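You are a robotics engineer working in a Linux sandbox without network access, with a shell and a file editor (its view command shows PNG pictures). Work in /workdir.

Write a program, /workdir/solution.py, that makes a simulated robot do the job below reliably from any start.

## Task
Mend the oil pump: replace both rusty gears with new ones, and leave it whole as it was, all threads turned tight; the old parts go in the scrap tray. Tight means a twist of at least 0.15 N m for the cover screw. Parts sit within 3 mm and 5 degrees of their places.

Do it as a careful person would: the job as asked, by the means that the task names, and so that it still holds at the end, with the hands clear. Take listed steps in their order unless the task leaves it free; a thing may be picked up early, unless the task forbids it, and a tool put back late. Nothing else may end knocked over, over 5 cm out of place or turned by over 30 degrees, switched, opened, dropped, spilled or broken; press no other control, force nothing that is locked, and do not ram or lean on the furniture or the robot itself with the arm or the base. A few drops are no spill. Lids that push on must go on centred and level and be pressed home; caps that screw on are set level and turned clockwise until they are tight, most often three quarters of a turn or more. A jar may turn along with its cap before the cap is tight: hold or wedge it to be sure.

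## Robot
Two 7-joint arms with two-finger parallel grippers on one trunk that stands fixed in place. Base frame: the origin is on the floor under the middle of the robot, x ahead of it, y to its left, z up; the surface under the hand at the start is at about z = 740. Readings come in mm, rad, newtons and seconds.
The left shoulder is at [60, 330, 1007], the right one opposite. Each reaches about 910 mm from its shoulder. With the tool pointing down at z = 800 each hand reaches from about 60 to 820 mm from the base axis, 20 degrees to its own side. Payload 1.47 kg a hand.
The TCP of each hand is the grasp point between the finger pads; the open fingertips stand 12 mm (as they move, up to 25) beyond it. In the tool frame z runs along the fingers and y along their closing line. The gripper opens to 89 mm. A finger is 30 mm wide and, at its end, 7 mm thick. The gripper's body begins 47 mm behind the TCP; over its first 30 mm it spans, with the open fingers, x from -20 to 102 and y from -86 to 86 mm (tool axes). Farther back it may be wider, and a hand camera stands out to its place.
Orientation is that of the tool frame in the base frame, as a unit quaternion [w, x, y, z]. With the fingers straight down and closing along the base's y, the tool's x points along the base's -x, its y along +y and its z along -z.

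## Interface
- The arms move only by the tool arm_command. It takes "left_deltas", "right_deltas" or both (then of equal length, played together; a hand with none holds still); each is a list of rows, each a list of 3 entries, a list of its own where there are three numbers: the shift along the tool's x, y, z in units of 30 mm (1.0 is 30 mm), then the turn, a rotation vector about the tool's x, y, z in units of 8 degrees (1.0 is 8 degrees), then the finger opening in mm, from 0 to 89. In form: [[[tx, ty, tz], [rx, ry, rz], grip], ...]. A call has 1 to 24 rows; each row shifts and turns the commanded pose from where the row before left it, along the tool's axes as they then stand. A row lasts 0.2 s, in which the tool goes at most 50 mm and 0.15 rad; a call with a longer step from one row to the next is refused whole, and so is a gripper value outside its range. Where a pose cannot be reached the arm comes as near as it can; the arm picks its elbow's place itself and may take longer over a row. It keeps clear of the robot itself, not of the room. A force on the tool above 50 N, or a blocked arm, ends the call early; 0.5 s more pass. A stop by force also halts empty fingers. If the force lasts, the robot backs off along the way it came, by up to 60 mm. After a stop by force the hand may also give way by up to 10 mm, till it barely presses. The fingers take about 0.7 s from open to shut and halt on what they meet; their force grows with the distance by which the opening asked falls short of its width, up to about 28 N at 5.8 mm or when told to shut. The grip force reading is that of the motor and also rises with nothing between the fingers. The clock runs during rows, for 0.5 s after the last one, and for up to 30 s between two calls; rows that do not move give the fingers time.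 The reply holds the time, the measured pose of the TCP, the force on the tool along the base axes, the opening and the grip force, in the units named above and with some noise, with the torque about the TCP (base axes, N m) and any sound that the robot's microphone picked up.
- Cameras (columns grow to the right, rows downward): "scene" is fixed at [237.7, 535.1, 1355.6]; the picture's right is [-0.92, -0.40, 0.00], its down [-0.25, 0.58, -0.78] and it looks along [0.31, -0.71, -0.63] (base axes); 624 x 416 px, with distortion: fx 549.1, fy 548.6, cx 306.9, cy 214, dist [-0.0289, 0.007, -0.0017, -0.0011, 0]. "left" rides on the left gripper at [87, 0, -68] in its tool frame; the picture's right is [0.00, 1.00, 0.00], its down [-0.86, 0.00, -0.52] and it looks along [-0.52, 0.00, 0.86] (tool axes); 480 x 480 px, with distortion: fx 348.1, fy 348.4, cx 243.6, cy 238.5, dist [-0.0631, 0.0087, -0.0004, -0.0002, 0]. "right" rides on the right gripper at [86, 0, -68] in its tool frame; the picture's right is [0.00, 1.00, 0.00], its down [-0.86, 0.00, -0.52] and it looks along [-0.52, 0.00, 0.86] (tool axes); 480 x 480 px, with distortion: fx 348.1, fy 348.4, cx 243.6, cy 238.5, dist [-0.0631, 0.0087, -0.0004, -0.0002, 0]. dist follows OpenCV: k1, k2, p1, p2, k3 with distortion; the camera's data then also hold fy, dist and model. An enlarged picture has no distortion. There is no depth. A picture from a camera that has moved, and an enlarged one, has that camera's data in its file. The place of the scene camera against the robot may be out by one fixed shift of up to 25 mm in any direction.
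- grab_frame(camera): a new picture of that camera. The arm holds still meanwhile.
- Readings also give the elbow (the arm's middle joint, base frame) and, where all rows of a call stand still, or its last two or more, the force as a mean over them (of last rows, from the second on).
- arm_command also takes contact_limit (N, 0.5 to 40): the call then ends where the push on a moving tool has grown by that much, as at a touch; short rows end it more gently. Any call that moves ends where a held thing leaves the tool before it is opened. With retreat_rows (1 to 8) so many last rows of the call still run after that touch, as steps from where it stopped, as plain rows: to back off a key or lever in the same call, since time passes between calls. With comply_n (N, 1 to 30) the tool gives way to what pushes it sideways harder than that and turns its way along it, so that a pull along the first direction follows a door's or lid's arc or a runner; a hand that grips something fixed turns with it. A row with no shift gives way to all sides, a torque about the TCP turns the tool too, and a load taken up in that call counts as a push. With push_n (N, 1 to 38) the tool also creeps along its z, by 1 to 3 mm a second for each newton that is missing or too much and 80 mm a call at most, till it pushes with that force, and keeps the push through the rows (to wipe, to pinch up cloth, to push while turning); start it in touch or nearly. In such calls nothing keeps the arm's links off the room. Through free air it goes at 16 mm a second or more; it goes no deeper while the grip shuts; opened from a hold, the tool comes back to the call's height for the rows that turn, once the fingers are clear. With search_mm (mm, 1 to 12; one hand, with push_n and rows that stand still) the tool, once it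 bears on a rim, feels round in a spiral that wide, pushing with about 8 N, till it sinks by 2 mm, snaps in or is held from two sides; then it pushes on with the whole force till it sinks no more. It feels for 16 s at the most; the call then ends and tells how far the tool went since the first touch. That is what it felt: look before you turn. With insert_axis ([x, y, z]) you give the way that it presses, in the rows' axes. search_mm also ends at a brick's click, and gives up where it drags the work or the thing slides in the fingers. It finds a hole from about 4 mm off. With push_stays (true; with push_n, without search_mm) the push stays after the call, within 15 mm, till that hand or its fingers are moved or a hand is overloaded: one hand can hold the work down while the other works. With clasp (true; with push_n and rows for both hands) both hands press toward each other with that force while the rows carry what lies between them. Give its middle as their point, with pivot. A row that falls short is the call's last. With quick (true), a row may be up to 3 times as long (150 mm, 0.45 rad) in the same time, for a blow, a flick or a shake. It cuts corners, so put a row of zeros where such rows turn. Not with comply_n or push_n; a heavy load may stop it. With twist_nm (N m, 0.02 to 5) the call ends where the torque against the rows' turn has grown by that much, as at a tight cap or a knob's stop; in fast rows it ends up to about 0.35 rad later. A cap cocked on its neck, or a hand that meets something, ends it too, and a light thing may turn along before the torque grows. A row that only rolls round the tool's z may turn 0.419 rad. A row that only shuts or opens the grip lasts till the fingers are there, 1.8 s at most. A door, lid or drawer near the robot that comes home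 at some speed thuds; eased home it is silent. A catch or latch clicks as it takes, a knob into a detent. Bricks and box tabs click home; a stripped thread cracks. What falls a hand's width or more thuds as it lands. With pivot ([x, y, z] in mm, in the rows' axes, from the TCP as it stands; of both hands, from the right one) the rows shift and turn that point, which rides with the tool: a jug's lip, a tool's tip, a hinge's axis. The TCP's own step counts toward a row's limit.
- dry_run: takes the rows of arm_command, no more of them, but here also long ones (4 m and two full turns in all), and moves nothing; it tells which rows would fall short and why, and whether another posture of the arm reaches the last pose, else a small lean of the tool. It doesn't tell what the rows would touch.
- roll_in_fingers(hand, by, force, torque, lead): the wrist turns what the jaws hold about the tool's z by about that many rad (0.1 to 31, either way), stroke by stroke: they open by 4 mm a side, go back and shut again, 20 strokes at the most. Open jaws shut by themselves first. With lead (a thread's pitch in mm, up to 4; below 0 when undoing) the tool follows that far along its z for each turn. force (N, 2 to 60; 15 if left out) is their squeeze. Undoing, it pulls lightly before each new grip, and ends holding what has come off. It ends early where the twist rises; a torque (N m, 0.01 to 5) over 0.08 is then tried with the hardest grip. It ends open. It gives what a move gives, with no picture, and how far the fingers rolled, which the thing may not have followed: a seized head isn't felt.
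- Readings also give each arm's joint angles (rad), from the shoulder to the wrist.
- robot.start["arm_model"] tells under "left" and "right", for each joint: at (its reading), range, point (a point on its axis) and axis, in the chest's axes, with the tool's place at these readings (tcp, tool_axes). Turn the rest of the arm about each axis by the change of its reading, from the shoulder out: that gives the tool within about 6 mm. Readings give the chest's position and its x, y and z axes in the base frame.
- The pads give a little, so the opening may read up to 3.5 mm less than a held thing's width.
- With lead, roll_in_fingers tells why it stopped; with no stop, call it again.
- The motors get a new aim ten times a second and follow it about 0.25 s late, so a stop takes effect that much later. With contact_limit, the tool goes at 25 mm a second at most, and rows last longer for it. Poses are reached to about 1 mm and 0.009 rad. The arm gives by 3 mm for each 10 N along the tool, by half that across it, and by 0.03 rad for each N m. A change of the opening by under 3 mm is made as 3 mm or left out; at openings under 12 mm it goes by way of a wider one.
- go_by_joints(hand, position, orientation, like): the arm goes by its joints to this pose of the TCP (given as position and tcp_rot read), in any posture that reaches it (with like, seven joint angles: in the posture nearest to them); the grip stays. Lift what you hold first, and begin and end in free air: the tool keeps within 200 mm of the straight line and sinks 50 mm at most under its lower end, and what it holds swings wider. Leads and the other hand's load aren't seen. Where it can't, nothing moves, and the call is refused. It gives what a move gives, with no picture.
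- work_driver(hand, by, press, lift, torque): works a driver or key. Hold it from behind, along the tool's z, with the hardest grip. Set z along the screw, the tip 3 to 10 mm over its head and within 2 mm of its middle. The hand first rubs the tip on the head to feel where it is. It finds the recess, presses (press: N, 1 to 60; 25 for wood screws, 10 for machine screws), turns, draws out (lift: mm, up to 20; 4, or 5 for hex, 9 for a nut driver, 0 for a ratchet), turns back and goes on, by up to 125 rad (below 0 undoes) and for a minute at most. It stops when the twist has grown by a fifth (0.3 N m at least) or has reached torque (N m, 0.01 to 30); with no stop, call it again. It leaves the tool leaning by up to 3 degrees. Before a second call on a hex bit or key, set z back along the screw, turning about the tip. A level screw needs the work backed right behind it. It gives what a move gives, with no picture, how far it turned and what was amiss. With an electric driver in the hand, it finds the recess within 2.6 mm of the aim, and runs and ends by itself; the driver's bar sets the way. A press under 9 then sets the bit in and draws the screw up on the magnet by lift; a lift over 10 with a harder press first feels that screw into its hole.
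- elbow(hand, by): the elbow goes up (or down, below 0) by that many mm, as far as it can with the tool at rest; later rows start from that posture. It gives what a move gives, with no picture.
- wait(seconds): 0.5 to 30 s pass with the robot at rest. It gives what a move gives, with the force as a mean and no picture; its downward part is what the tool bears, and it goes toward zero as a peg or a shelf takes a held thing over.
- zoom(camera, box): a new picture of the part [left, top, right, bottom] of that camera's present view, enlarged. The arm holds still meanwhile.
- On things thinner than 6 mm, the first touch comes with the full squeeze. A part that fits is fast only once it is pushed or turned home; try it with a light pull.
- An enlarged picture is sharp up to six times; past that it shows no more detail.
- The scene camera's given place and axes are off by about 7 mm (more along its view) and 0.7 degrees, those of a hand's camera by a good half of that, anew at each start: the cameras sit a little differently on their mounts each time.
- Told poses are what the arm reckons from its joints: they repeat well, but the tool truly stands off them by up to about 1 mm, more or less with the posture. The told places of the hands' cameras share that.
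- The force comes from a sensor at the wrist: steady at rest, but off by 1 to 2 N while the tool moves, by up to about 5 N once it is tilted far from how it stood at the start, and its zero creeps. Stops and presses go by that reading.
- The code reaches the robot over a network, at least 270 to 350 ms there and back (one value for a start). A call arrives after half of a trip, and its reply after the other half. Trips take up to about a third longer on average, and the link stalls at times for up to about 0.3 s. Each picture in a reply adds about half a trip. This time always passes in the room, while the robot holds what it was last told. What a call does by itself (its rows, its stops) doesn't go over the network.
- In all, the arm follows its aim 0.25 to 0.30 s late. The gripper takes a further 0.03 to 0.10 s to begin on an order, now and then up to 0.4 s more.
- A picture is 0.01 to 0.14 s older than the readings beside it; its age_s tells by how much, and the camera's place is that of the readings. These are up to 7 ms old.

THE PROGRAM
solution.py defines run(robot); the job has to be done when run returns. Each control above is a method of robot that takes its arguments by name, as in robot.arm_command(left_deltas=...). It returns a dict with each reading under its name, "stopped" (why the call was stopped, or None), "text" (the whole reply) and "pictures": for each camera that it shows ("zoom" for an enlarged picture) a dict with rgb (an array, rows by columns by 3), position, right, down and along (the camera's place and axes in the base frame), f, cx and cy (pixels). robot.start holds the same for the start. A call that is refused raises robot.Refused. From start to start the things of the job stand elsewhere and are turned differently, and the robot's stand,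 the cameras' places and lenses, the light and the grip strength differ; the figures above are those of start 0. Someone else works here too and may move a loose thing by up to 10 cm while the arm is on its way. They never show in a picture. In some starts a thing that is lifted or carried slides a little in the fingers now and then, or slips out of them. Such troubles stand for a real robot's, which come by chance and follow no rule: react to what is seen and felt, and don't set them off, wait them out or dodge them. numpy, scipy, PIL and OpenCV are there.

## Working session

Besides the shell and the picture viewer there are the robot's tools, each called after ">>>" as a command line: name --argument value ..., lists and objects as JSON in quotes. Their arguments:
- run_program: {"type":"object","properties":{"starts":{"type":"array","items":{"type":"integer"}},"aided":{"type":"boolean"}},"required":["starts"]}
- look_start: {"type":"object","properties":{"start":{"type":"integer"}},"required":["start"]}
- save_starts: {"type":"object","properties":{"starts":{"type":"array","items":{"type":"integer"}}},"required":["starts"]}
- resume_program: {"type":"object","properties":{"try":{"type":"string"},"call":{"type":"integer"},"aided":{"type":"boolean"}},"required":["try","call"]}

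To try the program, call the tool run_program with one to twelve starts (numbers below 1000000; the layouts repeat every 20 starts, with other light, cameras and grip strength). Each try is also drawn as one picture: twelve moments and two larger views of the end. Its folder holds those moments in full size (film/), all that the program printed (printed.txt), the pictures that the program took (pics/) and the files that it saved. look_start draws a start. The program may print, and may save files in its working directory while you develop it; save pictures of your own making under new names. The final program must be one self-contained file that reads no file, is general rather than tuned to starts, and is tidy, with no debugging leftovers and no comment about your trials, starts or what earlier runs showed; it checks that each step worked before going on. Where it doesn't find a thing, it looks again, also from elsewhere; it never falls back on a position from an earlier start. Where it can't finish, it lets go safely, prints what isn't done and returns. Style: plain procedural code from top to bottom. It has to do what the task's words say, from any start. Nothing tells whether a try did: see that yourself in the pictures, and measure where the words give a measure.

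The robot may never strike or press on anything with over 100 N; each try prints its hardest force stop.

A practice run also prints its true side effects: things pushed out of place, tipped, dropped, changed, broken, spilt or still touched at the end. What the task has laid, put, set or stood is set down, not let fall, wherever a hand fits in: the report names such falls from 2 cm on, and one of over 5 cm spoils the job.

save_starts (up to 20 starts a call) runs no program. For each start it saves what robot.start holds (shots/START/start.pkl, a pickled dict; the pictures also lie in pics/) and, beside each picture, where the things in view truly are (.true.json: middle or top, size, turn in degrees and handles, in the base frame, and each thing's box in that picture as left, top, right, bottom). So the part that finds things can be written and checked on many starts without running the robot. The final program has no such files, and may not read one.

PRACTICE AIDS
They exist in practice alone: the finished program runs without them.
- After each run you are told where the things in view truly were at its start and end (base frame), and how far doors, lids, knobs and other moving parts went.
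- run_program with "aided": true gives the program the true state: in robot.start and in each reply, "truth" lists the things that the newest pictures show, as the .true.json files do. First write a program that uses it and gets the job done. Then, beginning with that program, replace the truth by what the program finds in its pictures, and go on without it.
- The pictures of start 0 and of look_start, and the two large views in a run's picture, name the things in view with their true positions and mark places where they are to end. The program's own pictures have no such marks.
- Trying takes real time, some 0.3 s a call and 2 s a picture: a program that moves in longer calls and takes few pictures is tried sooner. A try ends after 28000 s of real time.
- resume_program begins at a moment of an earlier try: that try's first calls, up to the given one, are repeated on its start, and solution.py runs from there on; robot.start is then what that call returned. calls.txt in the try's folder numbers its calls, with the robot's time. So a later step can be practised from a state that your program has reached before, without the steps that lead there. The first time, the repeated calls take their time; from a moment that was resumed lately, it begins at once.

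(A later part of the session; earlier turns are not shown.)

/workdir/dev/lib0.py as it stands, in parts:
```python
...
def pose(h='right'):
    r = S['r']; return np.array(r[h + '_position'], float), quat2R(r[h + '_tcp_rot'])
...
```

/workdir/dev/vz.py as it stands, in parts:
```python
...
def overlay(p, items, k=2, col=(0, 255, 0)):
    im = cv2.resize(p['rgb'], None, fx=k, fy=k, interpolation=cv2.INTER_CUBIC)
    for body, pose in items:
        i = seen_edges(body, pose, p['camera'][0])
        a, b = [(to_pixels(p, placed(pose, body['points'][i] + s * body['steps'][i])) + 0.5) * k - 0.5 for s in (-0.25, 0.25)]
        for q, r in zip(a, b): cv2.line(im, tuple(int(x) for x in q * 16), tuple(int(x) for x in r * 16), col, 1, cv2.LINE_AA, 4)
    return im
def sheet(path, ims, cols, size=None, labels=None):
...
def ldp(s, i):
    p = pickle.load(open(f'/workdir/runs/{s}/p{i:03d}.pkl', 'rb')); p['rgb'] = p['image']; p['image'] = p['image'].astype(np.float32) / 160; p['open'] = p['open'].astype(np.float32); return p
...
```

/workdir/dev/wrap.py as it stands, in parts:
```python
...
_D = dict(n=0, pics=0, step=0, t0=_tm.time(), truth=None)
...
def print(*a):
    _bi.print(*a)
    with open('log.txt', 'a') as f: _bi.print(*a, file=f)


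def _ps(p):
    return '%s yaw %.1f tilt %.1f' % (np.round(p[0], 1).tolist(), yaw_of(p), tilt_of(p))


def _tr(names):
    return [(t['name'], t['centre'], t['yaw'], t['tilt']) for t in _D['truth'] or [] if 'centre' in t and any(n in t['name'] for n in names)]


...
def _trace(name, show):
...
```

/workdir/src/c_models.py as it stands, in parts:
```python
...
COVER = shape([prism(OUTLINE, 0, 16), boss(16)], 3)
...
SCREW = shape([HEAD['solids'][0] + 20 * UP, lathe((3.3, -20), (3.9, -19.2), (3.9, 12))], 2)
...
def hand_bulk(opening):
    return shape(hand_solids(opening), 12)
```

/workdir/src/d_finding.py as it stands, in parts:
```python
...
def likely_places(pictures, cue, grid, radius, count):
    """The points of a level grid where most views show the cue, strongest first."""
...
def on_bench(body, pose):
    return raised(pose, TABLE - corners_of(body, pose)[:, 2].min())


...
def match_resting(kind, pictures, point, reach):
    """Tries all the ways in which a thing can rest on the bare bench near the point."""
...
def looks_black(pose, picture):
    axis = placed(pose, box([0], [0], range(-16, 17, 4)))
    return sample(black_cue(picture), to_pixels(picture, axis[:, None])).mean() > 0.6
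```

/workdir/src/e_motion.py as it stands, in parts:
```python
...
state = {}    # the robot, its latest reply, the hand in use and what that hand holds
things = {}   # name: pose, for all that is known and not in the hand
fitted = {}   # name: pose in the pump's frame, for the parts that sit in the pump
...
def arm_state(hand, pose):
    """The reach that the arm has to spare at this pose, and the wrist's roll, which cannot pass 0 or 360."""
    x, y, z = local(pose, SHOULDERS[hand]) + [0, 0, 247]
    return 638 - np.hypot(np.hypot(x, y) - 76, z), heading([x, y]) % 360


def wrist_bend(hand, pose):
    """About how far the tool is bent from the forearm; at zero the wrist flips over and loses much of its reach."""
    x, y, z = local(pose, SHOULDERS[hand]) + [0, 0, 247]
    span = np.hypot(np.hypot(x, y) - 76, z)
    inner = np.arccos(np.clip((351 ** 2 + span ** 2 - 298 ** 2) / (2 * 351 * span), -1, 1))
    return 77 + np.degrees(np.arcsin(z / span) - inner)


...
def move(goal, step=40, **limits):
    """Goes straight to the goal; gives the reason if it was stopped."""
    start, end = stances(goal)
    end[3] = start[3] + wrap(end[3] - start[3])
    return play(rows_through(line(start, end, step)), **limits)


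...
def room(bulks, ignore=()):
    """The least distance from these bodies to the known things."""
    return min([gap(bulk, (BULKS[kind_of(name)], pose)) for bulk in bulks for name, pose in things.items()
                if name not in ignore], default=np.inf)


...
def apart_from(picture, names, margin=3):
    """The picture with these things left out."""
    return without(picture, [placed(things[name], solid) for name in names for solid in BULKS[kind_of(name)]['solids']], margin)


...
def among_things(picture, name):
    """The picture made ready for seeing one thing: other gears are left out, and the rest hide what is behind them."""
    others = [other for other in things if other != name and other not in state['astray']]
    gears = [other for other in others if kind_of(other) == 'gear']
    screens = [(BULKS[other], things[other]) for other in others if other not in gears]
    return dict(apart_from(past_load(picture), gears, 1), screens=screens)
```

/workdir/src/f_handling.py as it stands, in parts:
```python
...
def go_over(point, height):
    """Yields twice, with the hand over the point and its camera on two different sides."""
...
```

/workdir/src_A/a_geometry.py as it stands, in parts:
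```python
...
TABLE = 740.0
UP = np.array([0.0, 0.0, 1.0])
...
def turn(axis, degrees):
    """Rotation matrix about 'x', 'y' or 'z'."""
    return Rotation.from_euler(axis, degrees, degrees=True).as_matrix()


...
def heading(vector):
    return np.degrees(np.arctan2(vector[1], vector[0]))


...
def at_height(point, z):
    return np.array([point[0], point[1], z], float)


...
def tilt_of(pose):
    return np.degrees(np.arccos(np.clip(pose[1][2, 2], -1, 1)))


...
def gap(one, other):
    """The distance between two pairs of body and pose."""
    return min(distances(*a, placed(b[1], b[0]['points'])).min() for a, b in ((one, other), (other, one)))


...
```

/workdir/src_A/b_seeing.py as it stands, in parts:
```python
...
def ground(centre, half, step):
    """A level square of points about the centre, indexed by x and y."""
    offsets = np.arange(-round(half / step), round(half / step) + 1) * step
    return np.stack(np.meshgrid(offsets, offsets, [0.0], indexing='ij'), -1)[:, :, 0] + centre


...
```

View /workdir/v/a.png

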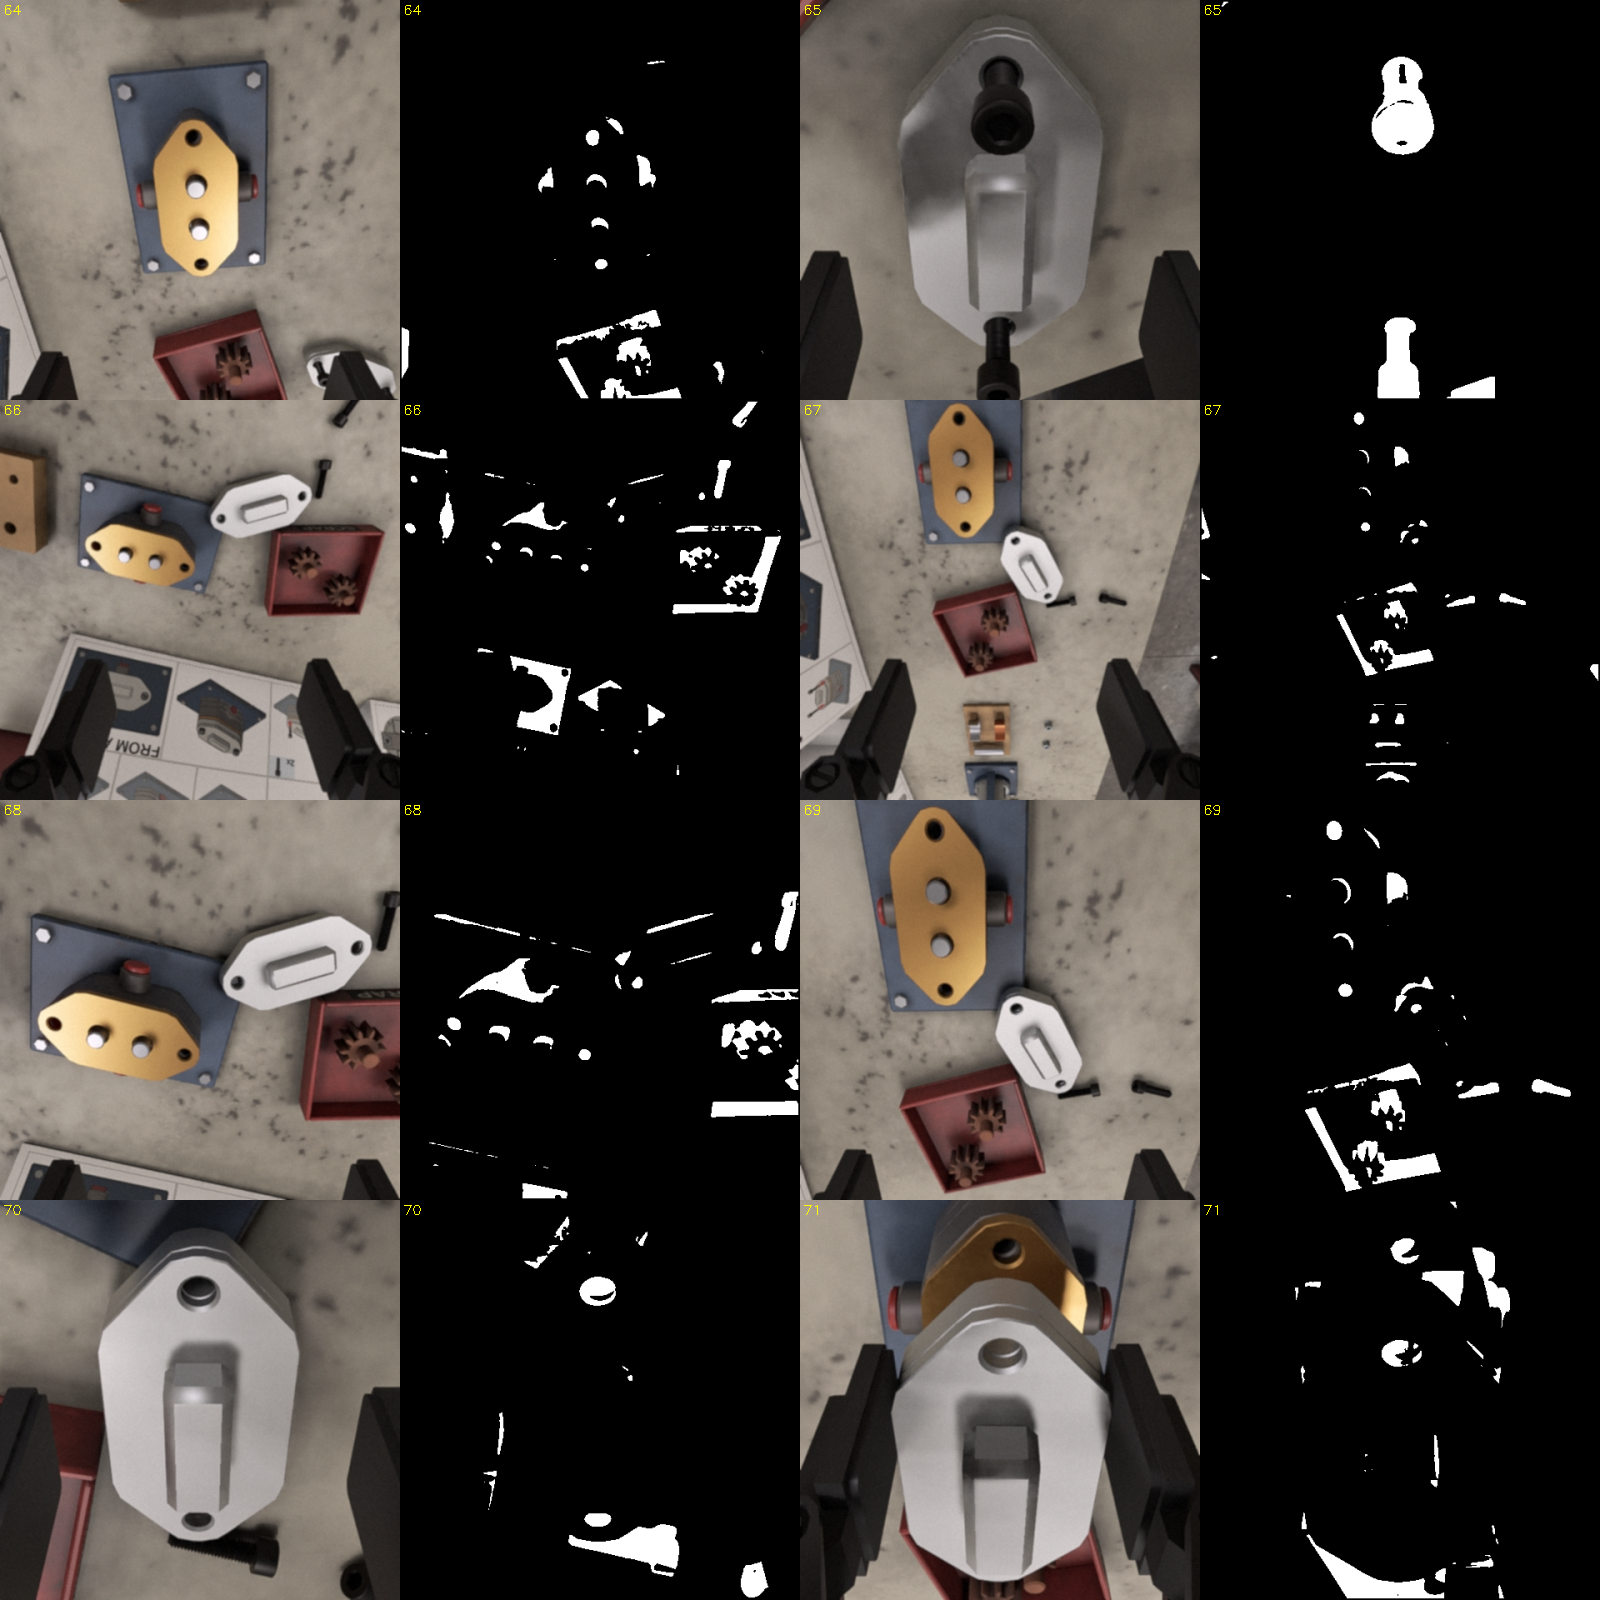

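```bash
cd /workdir && cat > dev/t_screw.py <<'E'
import sys; sys.path.insert(0,'/workdir/dev')
from vz import *
import glob
for f in sorted(glob.glob("/workdir/src/[e-g]_*.py")): exec(open(f).read())
ims=[]; lab=[]
for ids in ((66,67),(68,69)):
    ps=[ldp('048_start141', i) for i in ids]; p=ps[0]
    q=ldp('048_start141',70)
    things.clear(); things.update(q['things']); fitted.clear(); fitted.update(p['fitted'])
    state.update(held=None, hold=None, astray={'screw'})
    centre=things['cover'][0]
    pics=[apart_from(x,things) for x in ps]
    pts=likely_places(pics, black_cue, ground(at_height(centre, TABLE + 18), 220, 2), 18, 6)
    print('wide', np.round(pts))
    pics=[among_things(x,'screw') for x in ps]
    point=at_height(centre,TABLE+22)
    print('insp', np.round([spot for rise in (3, 48) for spot in likely_places(pics, black_cue, ground(point + rise * UP, 80, 2), 18, 2)]))
    items=[]
    for pt in pts+[np.array([560,130,760.]), np.array([560,250,760.])]:
        t=time.time(); s,pose=match_resting('screw',pics,at_height(pt,TABLE+22),16)
        print(pt, round(s,2), pose[0].round(1), round(heading(pose[1][:,2])), round(tilt_of(pose)), looks_black(pose,pics[0]), looks_black(pose,pics[1]), round(time.time()-t,1))
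        items.append((SCREW,pose))
    for x in ps: ims.append(overlay(x,items))
sheet('/workdir/v/a.png', ims, 2, 800)
E
python3 dev/t_screw.py
```

```text
wide [[490. 238. 758.]
 [430. 236. 758.]
 [600. -32. 758.]]
insp [[490. 234. 765.]
 [576. 234. 765.]
 [612. 268. 810.]
 [502. 208. 810.]]
[489.6  238.17 758.  ] 0.7 [490.5 247.8 745.6] -166 85 True True 0.2
[429.6  236.17 758.  ] 0.74 [418.9 246.2 745.6] -19 85 True True 0.2
[599.6  -31.83 758.  ] 0.24 [613.3 -26.6 745.6] 148 85 False False 0.2
[560. 130. 760.] 0.37 [553.9 148.5 745.6] -140 85 False False 0.2
[560. 250. 760.] 0.2 [543.5 232.1 745.6] 123 85 False False 0.2
wide [[490. 238. 758.]
 [432. 234. 758.]
 [544. 138. 758.]]
insp [[492. 234. 765.]
 [564. 214. 765.]
 [612. 268. 810.]
 [544. 268. 810.]]
[489.6  238.17 758.  ] 0.68 [490.3 247.7 745.6] -166 85 True True 0.2
[431.6  234.17 758.  ] 0.74 [417.3 248.3 745.6] -19 85 False True 0.2
[543.6  138.17 758.  ] 0.26 [556.3 145.1 745.6] -144 85 False False 0.2
[560. 130. 760.] 0.22 [556.2 143.4 745.6] -147 85 False True 0.2
[560. 250. 760.] 0.09 [551.  236.5 745.6] -64 85 True False 0.2
```

View /workdir/v/a.png

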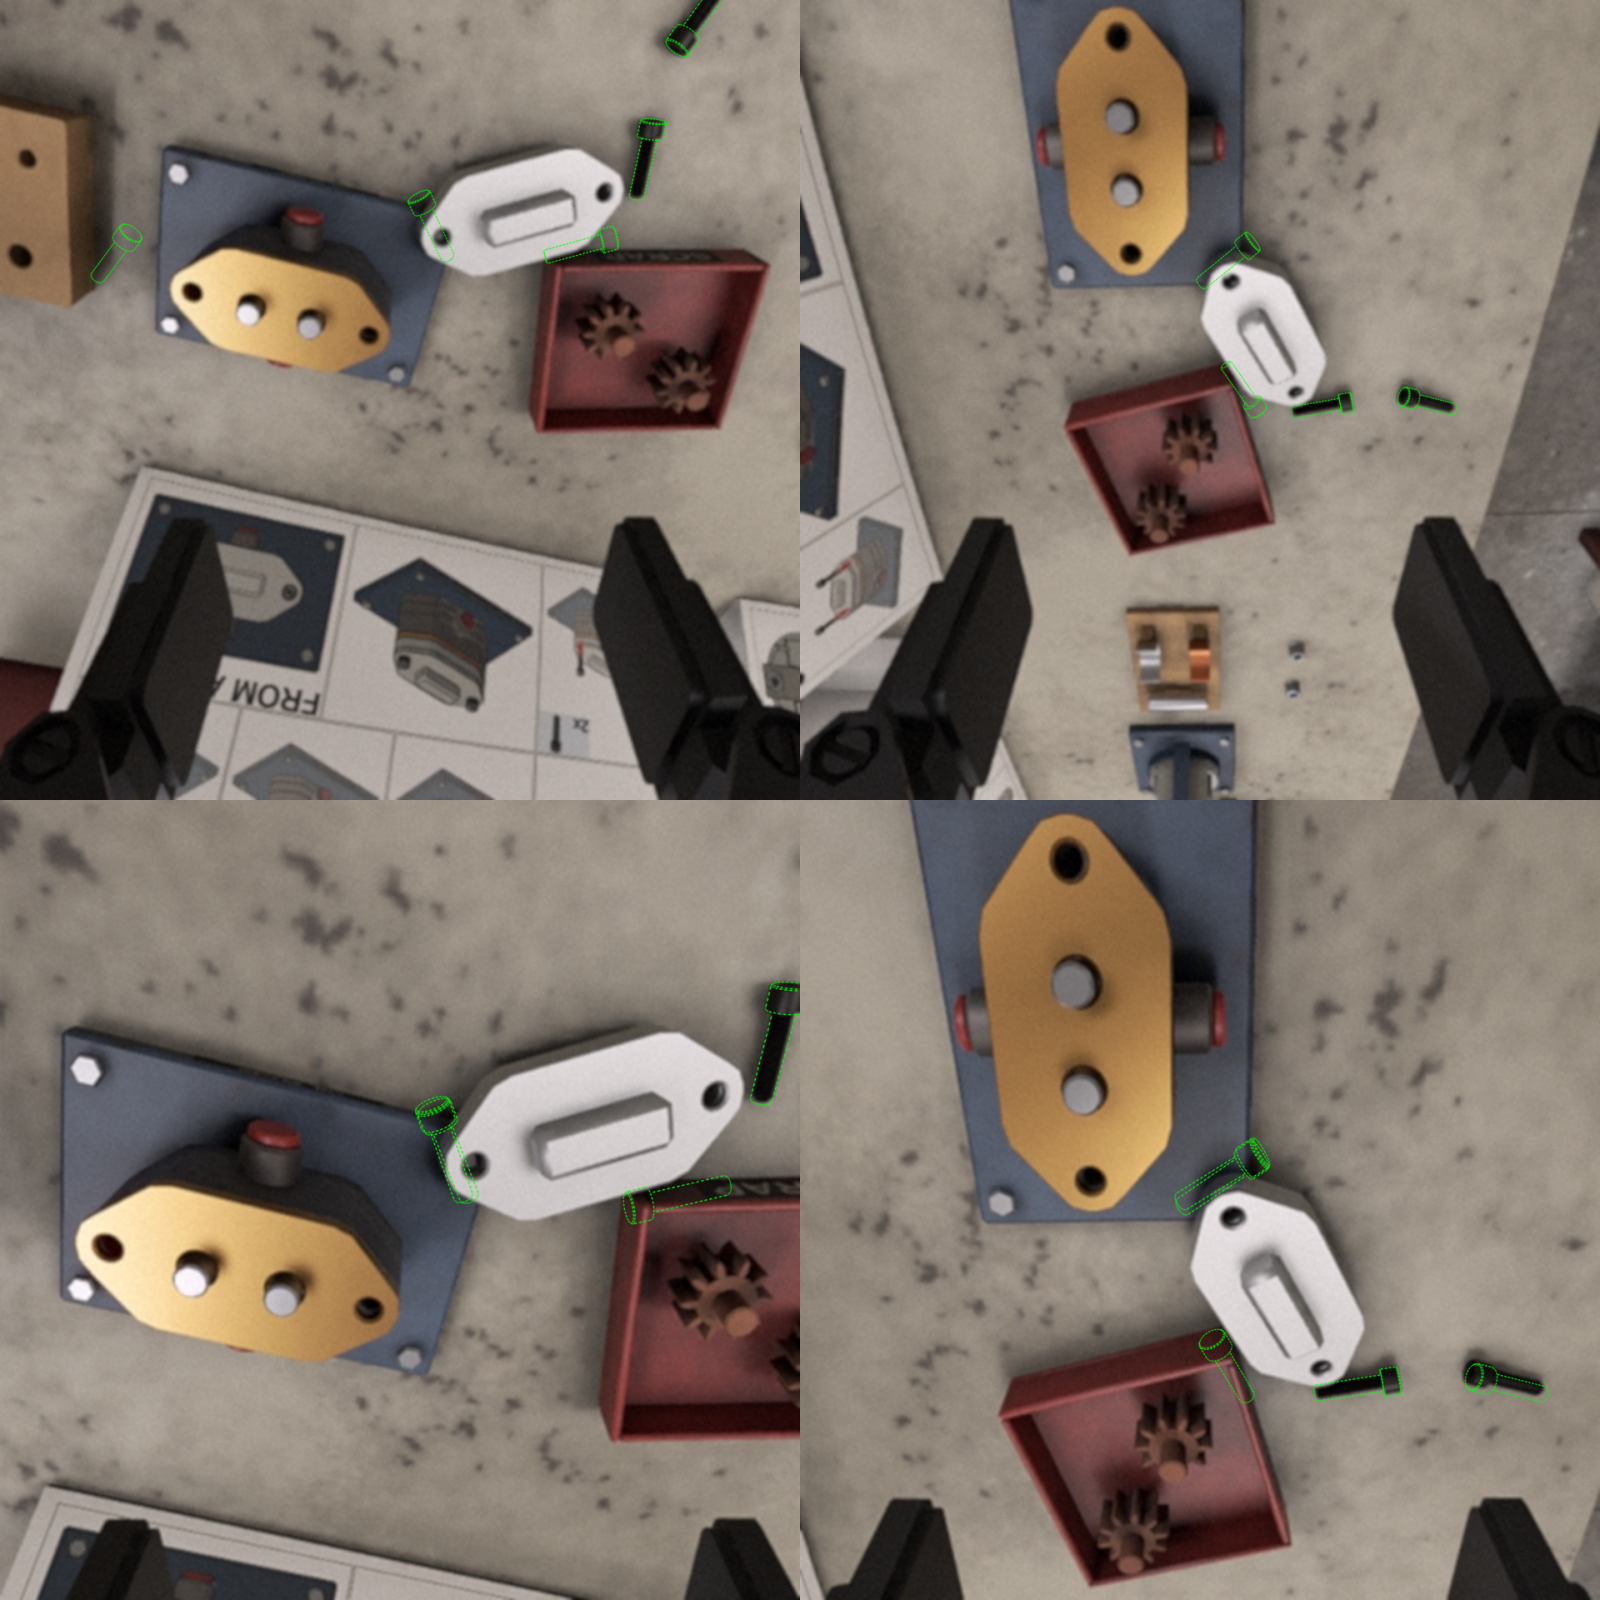

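```bash
cd /workdir && cat > dev/stub_screw.py <<'E'
import sys
src = open('/workdir/dev/stub.py').read()
head, tail = src.split("V = int(sys.argv[1])")
exec(head)
def resting_screw(point, yaw): return on_bench(SCREW, (np.array(point, float), turn('z', yaw) @ turn('y', 85) @ turn('z', 90)))
_inspect = inspect
def inspect(name, point, reach=0):
    if name != 'screw': return _inspect(name, point, reach)
    [0 for _ in go_over(point, 132)]
    p = things[name]; things[name] = resting_screw(at_height(p[0], TABLE), heading(p[1][:, 2])); return True
_rs = return_screw
def screw_stands(side): return True
def return_screw(side):
    if not state['tries']:
        for k in range(1000):
            p = resting_screw(things['pump'][0] + [rng.uniform(-190, 90), rng.uniform(-220, 240), 0], rng.uniform(0, 360))
            if room([(SCREW, p)]) > 1: break
        things['screw'] = p
        print('  SCREW', np.round(p[0] - things['pump'][0])[:2], 'room %.0f' % room([(SCREW, p)], ['screw']), 'worker', state['worker'], end=' ')
    t = state['robot'].t
    global V
    V0, V = V, max(V, int(sys.argv[1]) == -1)
    try: _rs(side)
    finally: V = V0; print('   t %.0f' % (state['robot'].t - t))
def press_home(goal, *a):
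    move(goal)
    if state['held'] == 'screw': print('   in: lean %.0f' % (180 - tilt_of(goal)), 'gap %.1f' % gap((hand_bulk(state['release']), goal), (COVER, things['cover'])), 'spare %.0f' % arm_state(state['hand'], goal)[0], 'bend %.0f' % wrist_bend(state['hand'], goal), end='')
exec(("V = max(0, int(sys.argv[1]))" + tail))
E
(timeout 550 python3 dev/stub_screw.py -1 1 0 1 2 3 4 5 6 7 8 9 > v/s1.txt 2>&1 &) ; timeout 550 python3 dev/stub_screw.py -1 1 10 11 12 13 14 15 16 17 18 19 > v/s2.txt 2>&1; sleep 5; cat v/s1.txt v/s2.txt | cut -c1-200
```

```text
layout 10   SCREW [  55. -188.] room 3 worker right    t 0
Setback: no hand has room to take the screw.
   t 0
Setback: no hand has room to take the screw.
   t 0
Setback: no hand has room to take the screw.
   t 0
Setback: no hand has room to take the screw.
   t 0
Setback: no hand has room to take the screw.
   t 0
Setback: no hand has room to take the screw.
   t 0
Setback: no hand has room to take the screw.
   t 0
Setback: no hand has room to take the screw.
   t 0
Setback: no hand has room to take the screw.
Not done: see the first screw into its hole; see the second screw into its hole; take the key again; tighten the first screw; tighten the second screw; put the key away.
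     sim 228 calls 91 cpu 10
layout 11   SCREW [-159.  147.] room 36 worker left    take screw left tilt 85 open 22 lean 0 room 16.0 spare 252
   put screw [-110.   26.] lean 0 room 22.6 tilt 85
   take screw left tilt 85 open 26 lean 40 room 20.0 spare 221
   in: lean 45 gap 6.7 spare 69 bend 59   t 46
  SCREW [-121. -129.] room 11 worker left    take screw right tilt 85 open 26 lean 48 room 3.1 spare 165
   in: lean 37 gap 8.5 spare 105 bend 40   t 33
The pump is mended.
     sim 397 calls 153 cpu 15
layout 12   SCREW [-51. 160.] room 59 worker left    take screw left tilt 85 open 26 lean 40 room 12.4 spare 325
   in: lean 45 gap 3.1 spare 106 bend 79   t 19
  SCREW [-102.  112.] room 31 worker left    take screw left tilt 85 open 22 lean 0 room 19.3 spare 345
   put screw [-74. 184.] lean 0 room 39.7 tilt 85
   take screw left tilt 85 open 26 lean 40 room 16.9 spare 182
   in: lean 45 gap 6.7 spare 132 bend 62   t 41
The pump is mended.
     sim 268 calls 111 cpu 8
layout 13   SCREW [-149.   61.] room 68 worker right    take screw right tilt 85 open 22 lean 0 room 29.1 spare 224
   put screw [-119.   51.] lean 0 room 21.6 tilt 85
   take screw right tilt 85 open 26 lean 40 room 14.1 spare 149
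   in: lean 45 gap 3.1 spare 163 bend 31   t 45
  SCREW [90.  8.] room 22 worker right    dragged screw
   take screw right tilt 85 open 22 lean 16 room 5.8 spare 52
   put screw [-124.   10.] lean 16 room 17.4 tilt 85
   take screw right tilt 85 open 26 lean 40 room 25.0 spare 263
   in: lean 45 gap 6.7 spare 121 bend 55   t 55
The pump is mended.
     sim 384 calls 154 cpu 14
layout 14   SCREW [-69. 104.] room 4 worker left    t 0
Setback: no hand has room to take the screw.
   t 0
Setback: no hand has room to take the screw.
   t 0
Setback: no hand has room to take the screw.
   t 0
Setback: no hand has room to take the screw.
   t 0
Setback: no hand has room to take the screw.
   t 0
Setback: no hand has room to take the screw.
   t 0
Setback: no hand has room to take the screw.
   t 0
Setback: no hand has room to take the screw.
   t 0
Setback: no hand has room to take the screw.
Not done: see the first screw into its hole; see the second screw into its hole; take the key again; tighten the first screw; tighten the second screw; put the key away.
     sim 205 calls 89 cpu 10
layout 15   SCREW [-38. 158.] room 12 worker left    take screw left tilt 85 open 22 lean 0 room 3.1 spare 139
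   put screw [-116.  184.] lean 0 room 38.9 tilt 85
   take screw left tilt 85 open 26 lean 40 room 11.5 spare 76
   in: lean 45 gap 6.7 spare 69 bend 59   t 53
  SCREW [-157.   68.] room 56 worker left    take screw right tilt 85 open 26 lean 40 room 25.1 spare 117
   in: lean 45 gap 6.7 spare 60 bend 57   t 32
The pump is mended.
     sim 385 calls 147 cpu 14
layout 16   SCREW [ 78. 217.] room 17 worker right    take screw left tilt 85 open 15 lean 0 room 9.2 spare 154
   put screw [-136.  210.] lean 0 room 32.7 tilt 85
   take screw right tilt 85 open 26 lean 40 room 35.4 spare 226
   in: lean 45 gap 3.1 spare 260 bend 19   t 55
  SCREW [-102.   11.] room 35 worker right    take screw right tilt 85 open 26 lean 40 room 16.1 spare 199
   in: lean 45 gap 6.7 spare 322 bend 10   t 21
The pump is mended.
     sim 296 calls 118 cpu 10
layout 17   SCREW [-105.  101.] room 32 worker right    take screw right tilt 85 open 22 lean 0 room 10.2 spare 223
   put screw [-119.   37.] lean 0 room 20.2 tilt 85
   take screw right tilt 85 open 26 lean 40 room 22.7 spare 215
   in: lean 45 gap 3.1 spare 260 bend 19   t 44
  SCREW [-139.   36.] room 53 worker right    take screw right tilt 85 open 22 lean 16 room 18.1 spare 285
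   put screw [-124.  -74.] lean 16 room 19.9 tilt 85
   take screw right tilt 85 open 26 lean 40 room 14.6 spare 311
   in: lean 45 gap 3.1 spare 99 bend 81   t 46
The pump is mended.
     sim 309 calls 125 cpu 10
layout 18   SCREW [-112. -121.] room 37 worker right    take screw right tilt 85 open 22 lean 0 room 10.0 spare 316
   put screw [-134.   -9.] lean 0 room 21.2 tilt 85
   take screw right tilt 85 open 26 lean 40 room 15.8 spare 149
   in: lean 45 gap 3.1 spare 211 bend 25   t 43
  SCREW [-180.   89.] room 44 worker right    take screw right tilt 85 open 22 lean 24 room 17.3 spare 262
   put screw [-139.  -57.] lean 24 room 21.4 tilt 85
   take screw right tilt 85 open 26 lean 40 room 13.5 spare 274
   in: lean 45 gap 3.1 spare 63 bend 84   t 47
The pump is mended.
     sim 384 calls 158 cpu 16
layout 19   SCREW [-183.   39.] room 61 worker right    take screw right tilt 85 open 22 lean 0 room 26.7 spare 211
   put screw [-144.  166.] lean 0 room 44.6 tilt 85
   take screw right tilt 85 open 26 lean 40 room 5.6 spare 39
   in: lean 45 gap 3.1 spare 175 bend 18   t 41
  SCREW [  57. -129.] room 2 worker right    t 0
Setback: no hand has room to take the screw.
   t 0
Setback: no hand has room to take the screw.
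   t 0
Setback: no hand has room to take the screw.
   t 0
Setback: no hand has room to take the screw.
   t 0
Setback: no hand has room to take the screw.
   t 0
Setback: no hand has room to take the screw.
   t 0
Setback: no hand has room to take the screw.
   t 0
Setback: no hand has room to take the screw.
   t 0
Setback: no hand has room to take the screw.
Not done: see the second screw into its hole; take the key again; tighten the first screw; tighten the second screw; put the key away.
     sim 242 calls 98 cpu 11
```

```bash
cd /workdir && cat v/s1.txt | grep -c mended; cat > dev/x_cover.py <<'E'


_attempt0 = _attempt
def _attempt(step, *a):
    s = _D['step']
    if s in (7, 8, 14, 15, 16, 17, 18, 19, 20): return True
    _D['armed'] = s == (21 if int(abs(state['robot'].start['left_position'][0]) * 10) % 3 == 0 else 13)
    return _attempt0(step, *a)


_trace('screw_stands', lambda r, side: '%s %s' % (side, r) + str(_tr(['screw'])))
_trace('match_head', lambda r, side, p: 'share %.2f %s' % (r[0], _ps(r[1])))
_trace('put_screw_in', lambda r, side: '%s %s' % (side, r))
E
python3 dev/build.py dev near=0.25 extra=dev/x_cover.py
```

```text
9
2121 lines
```

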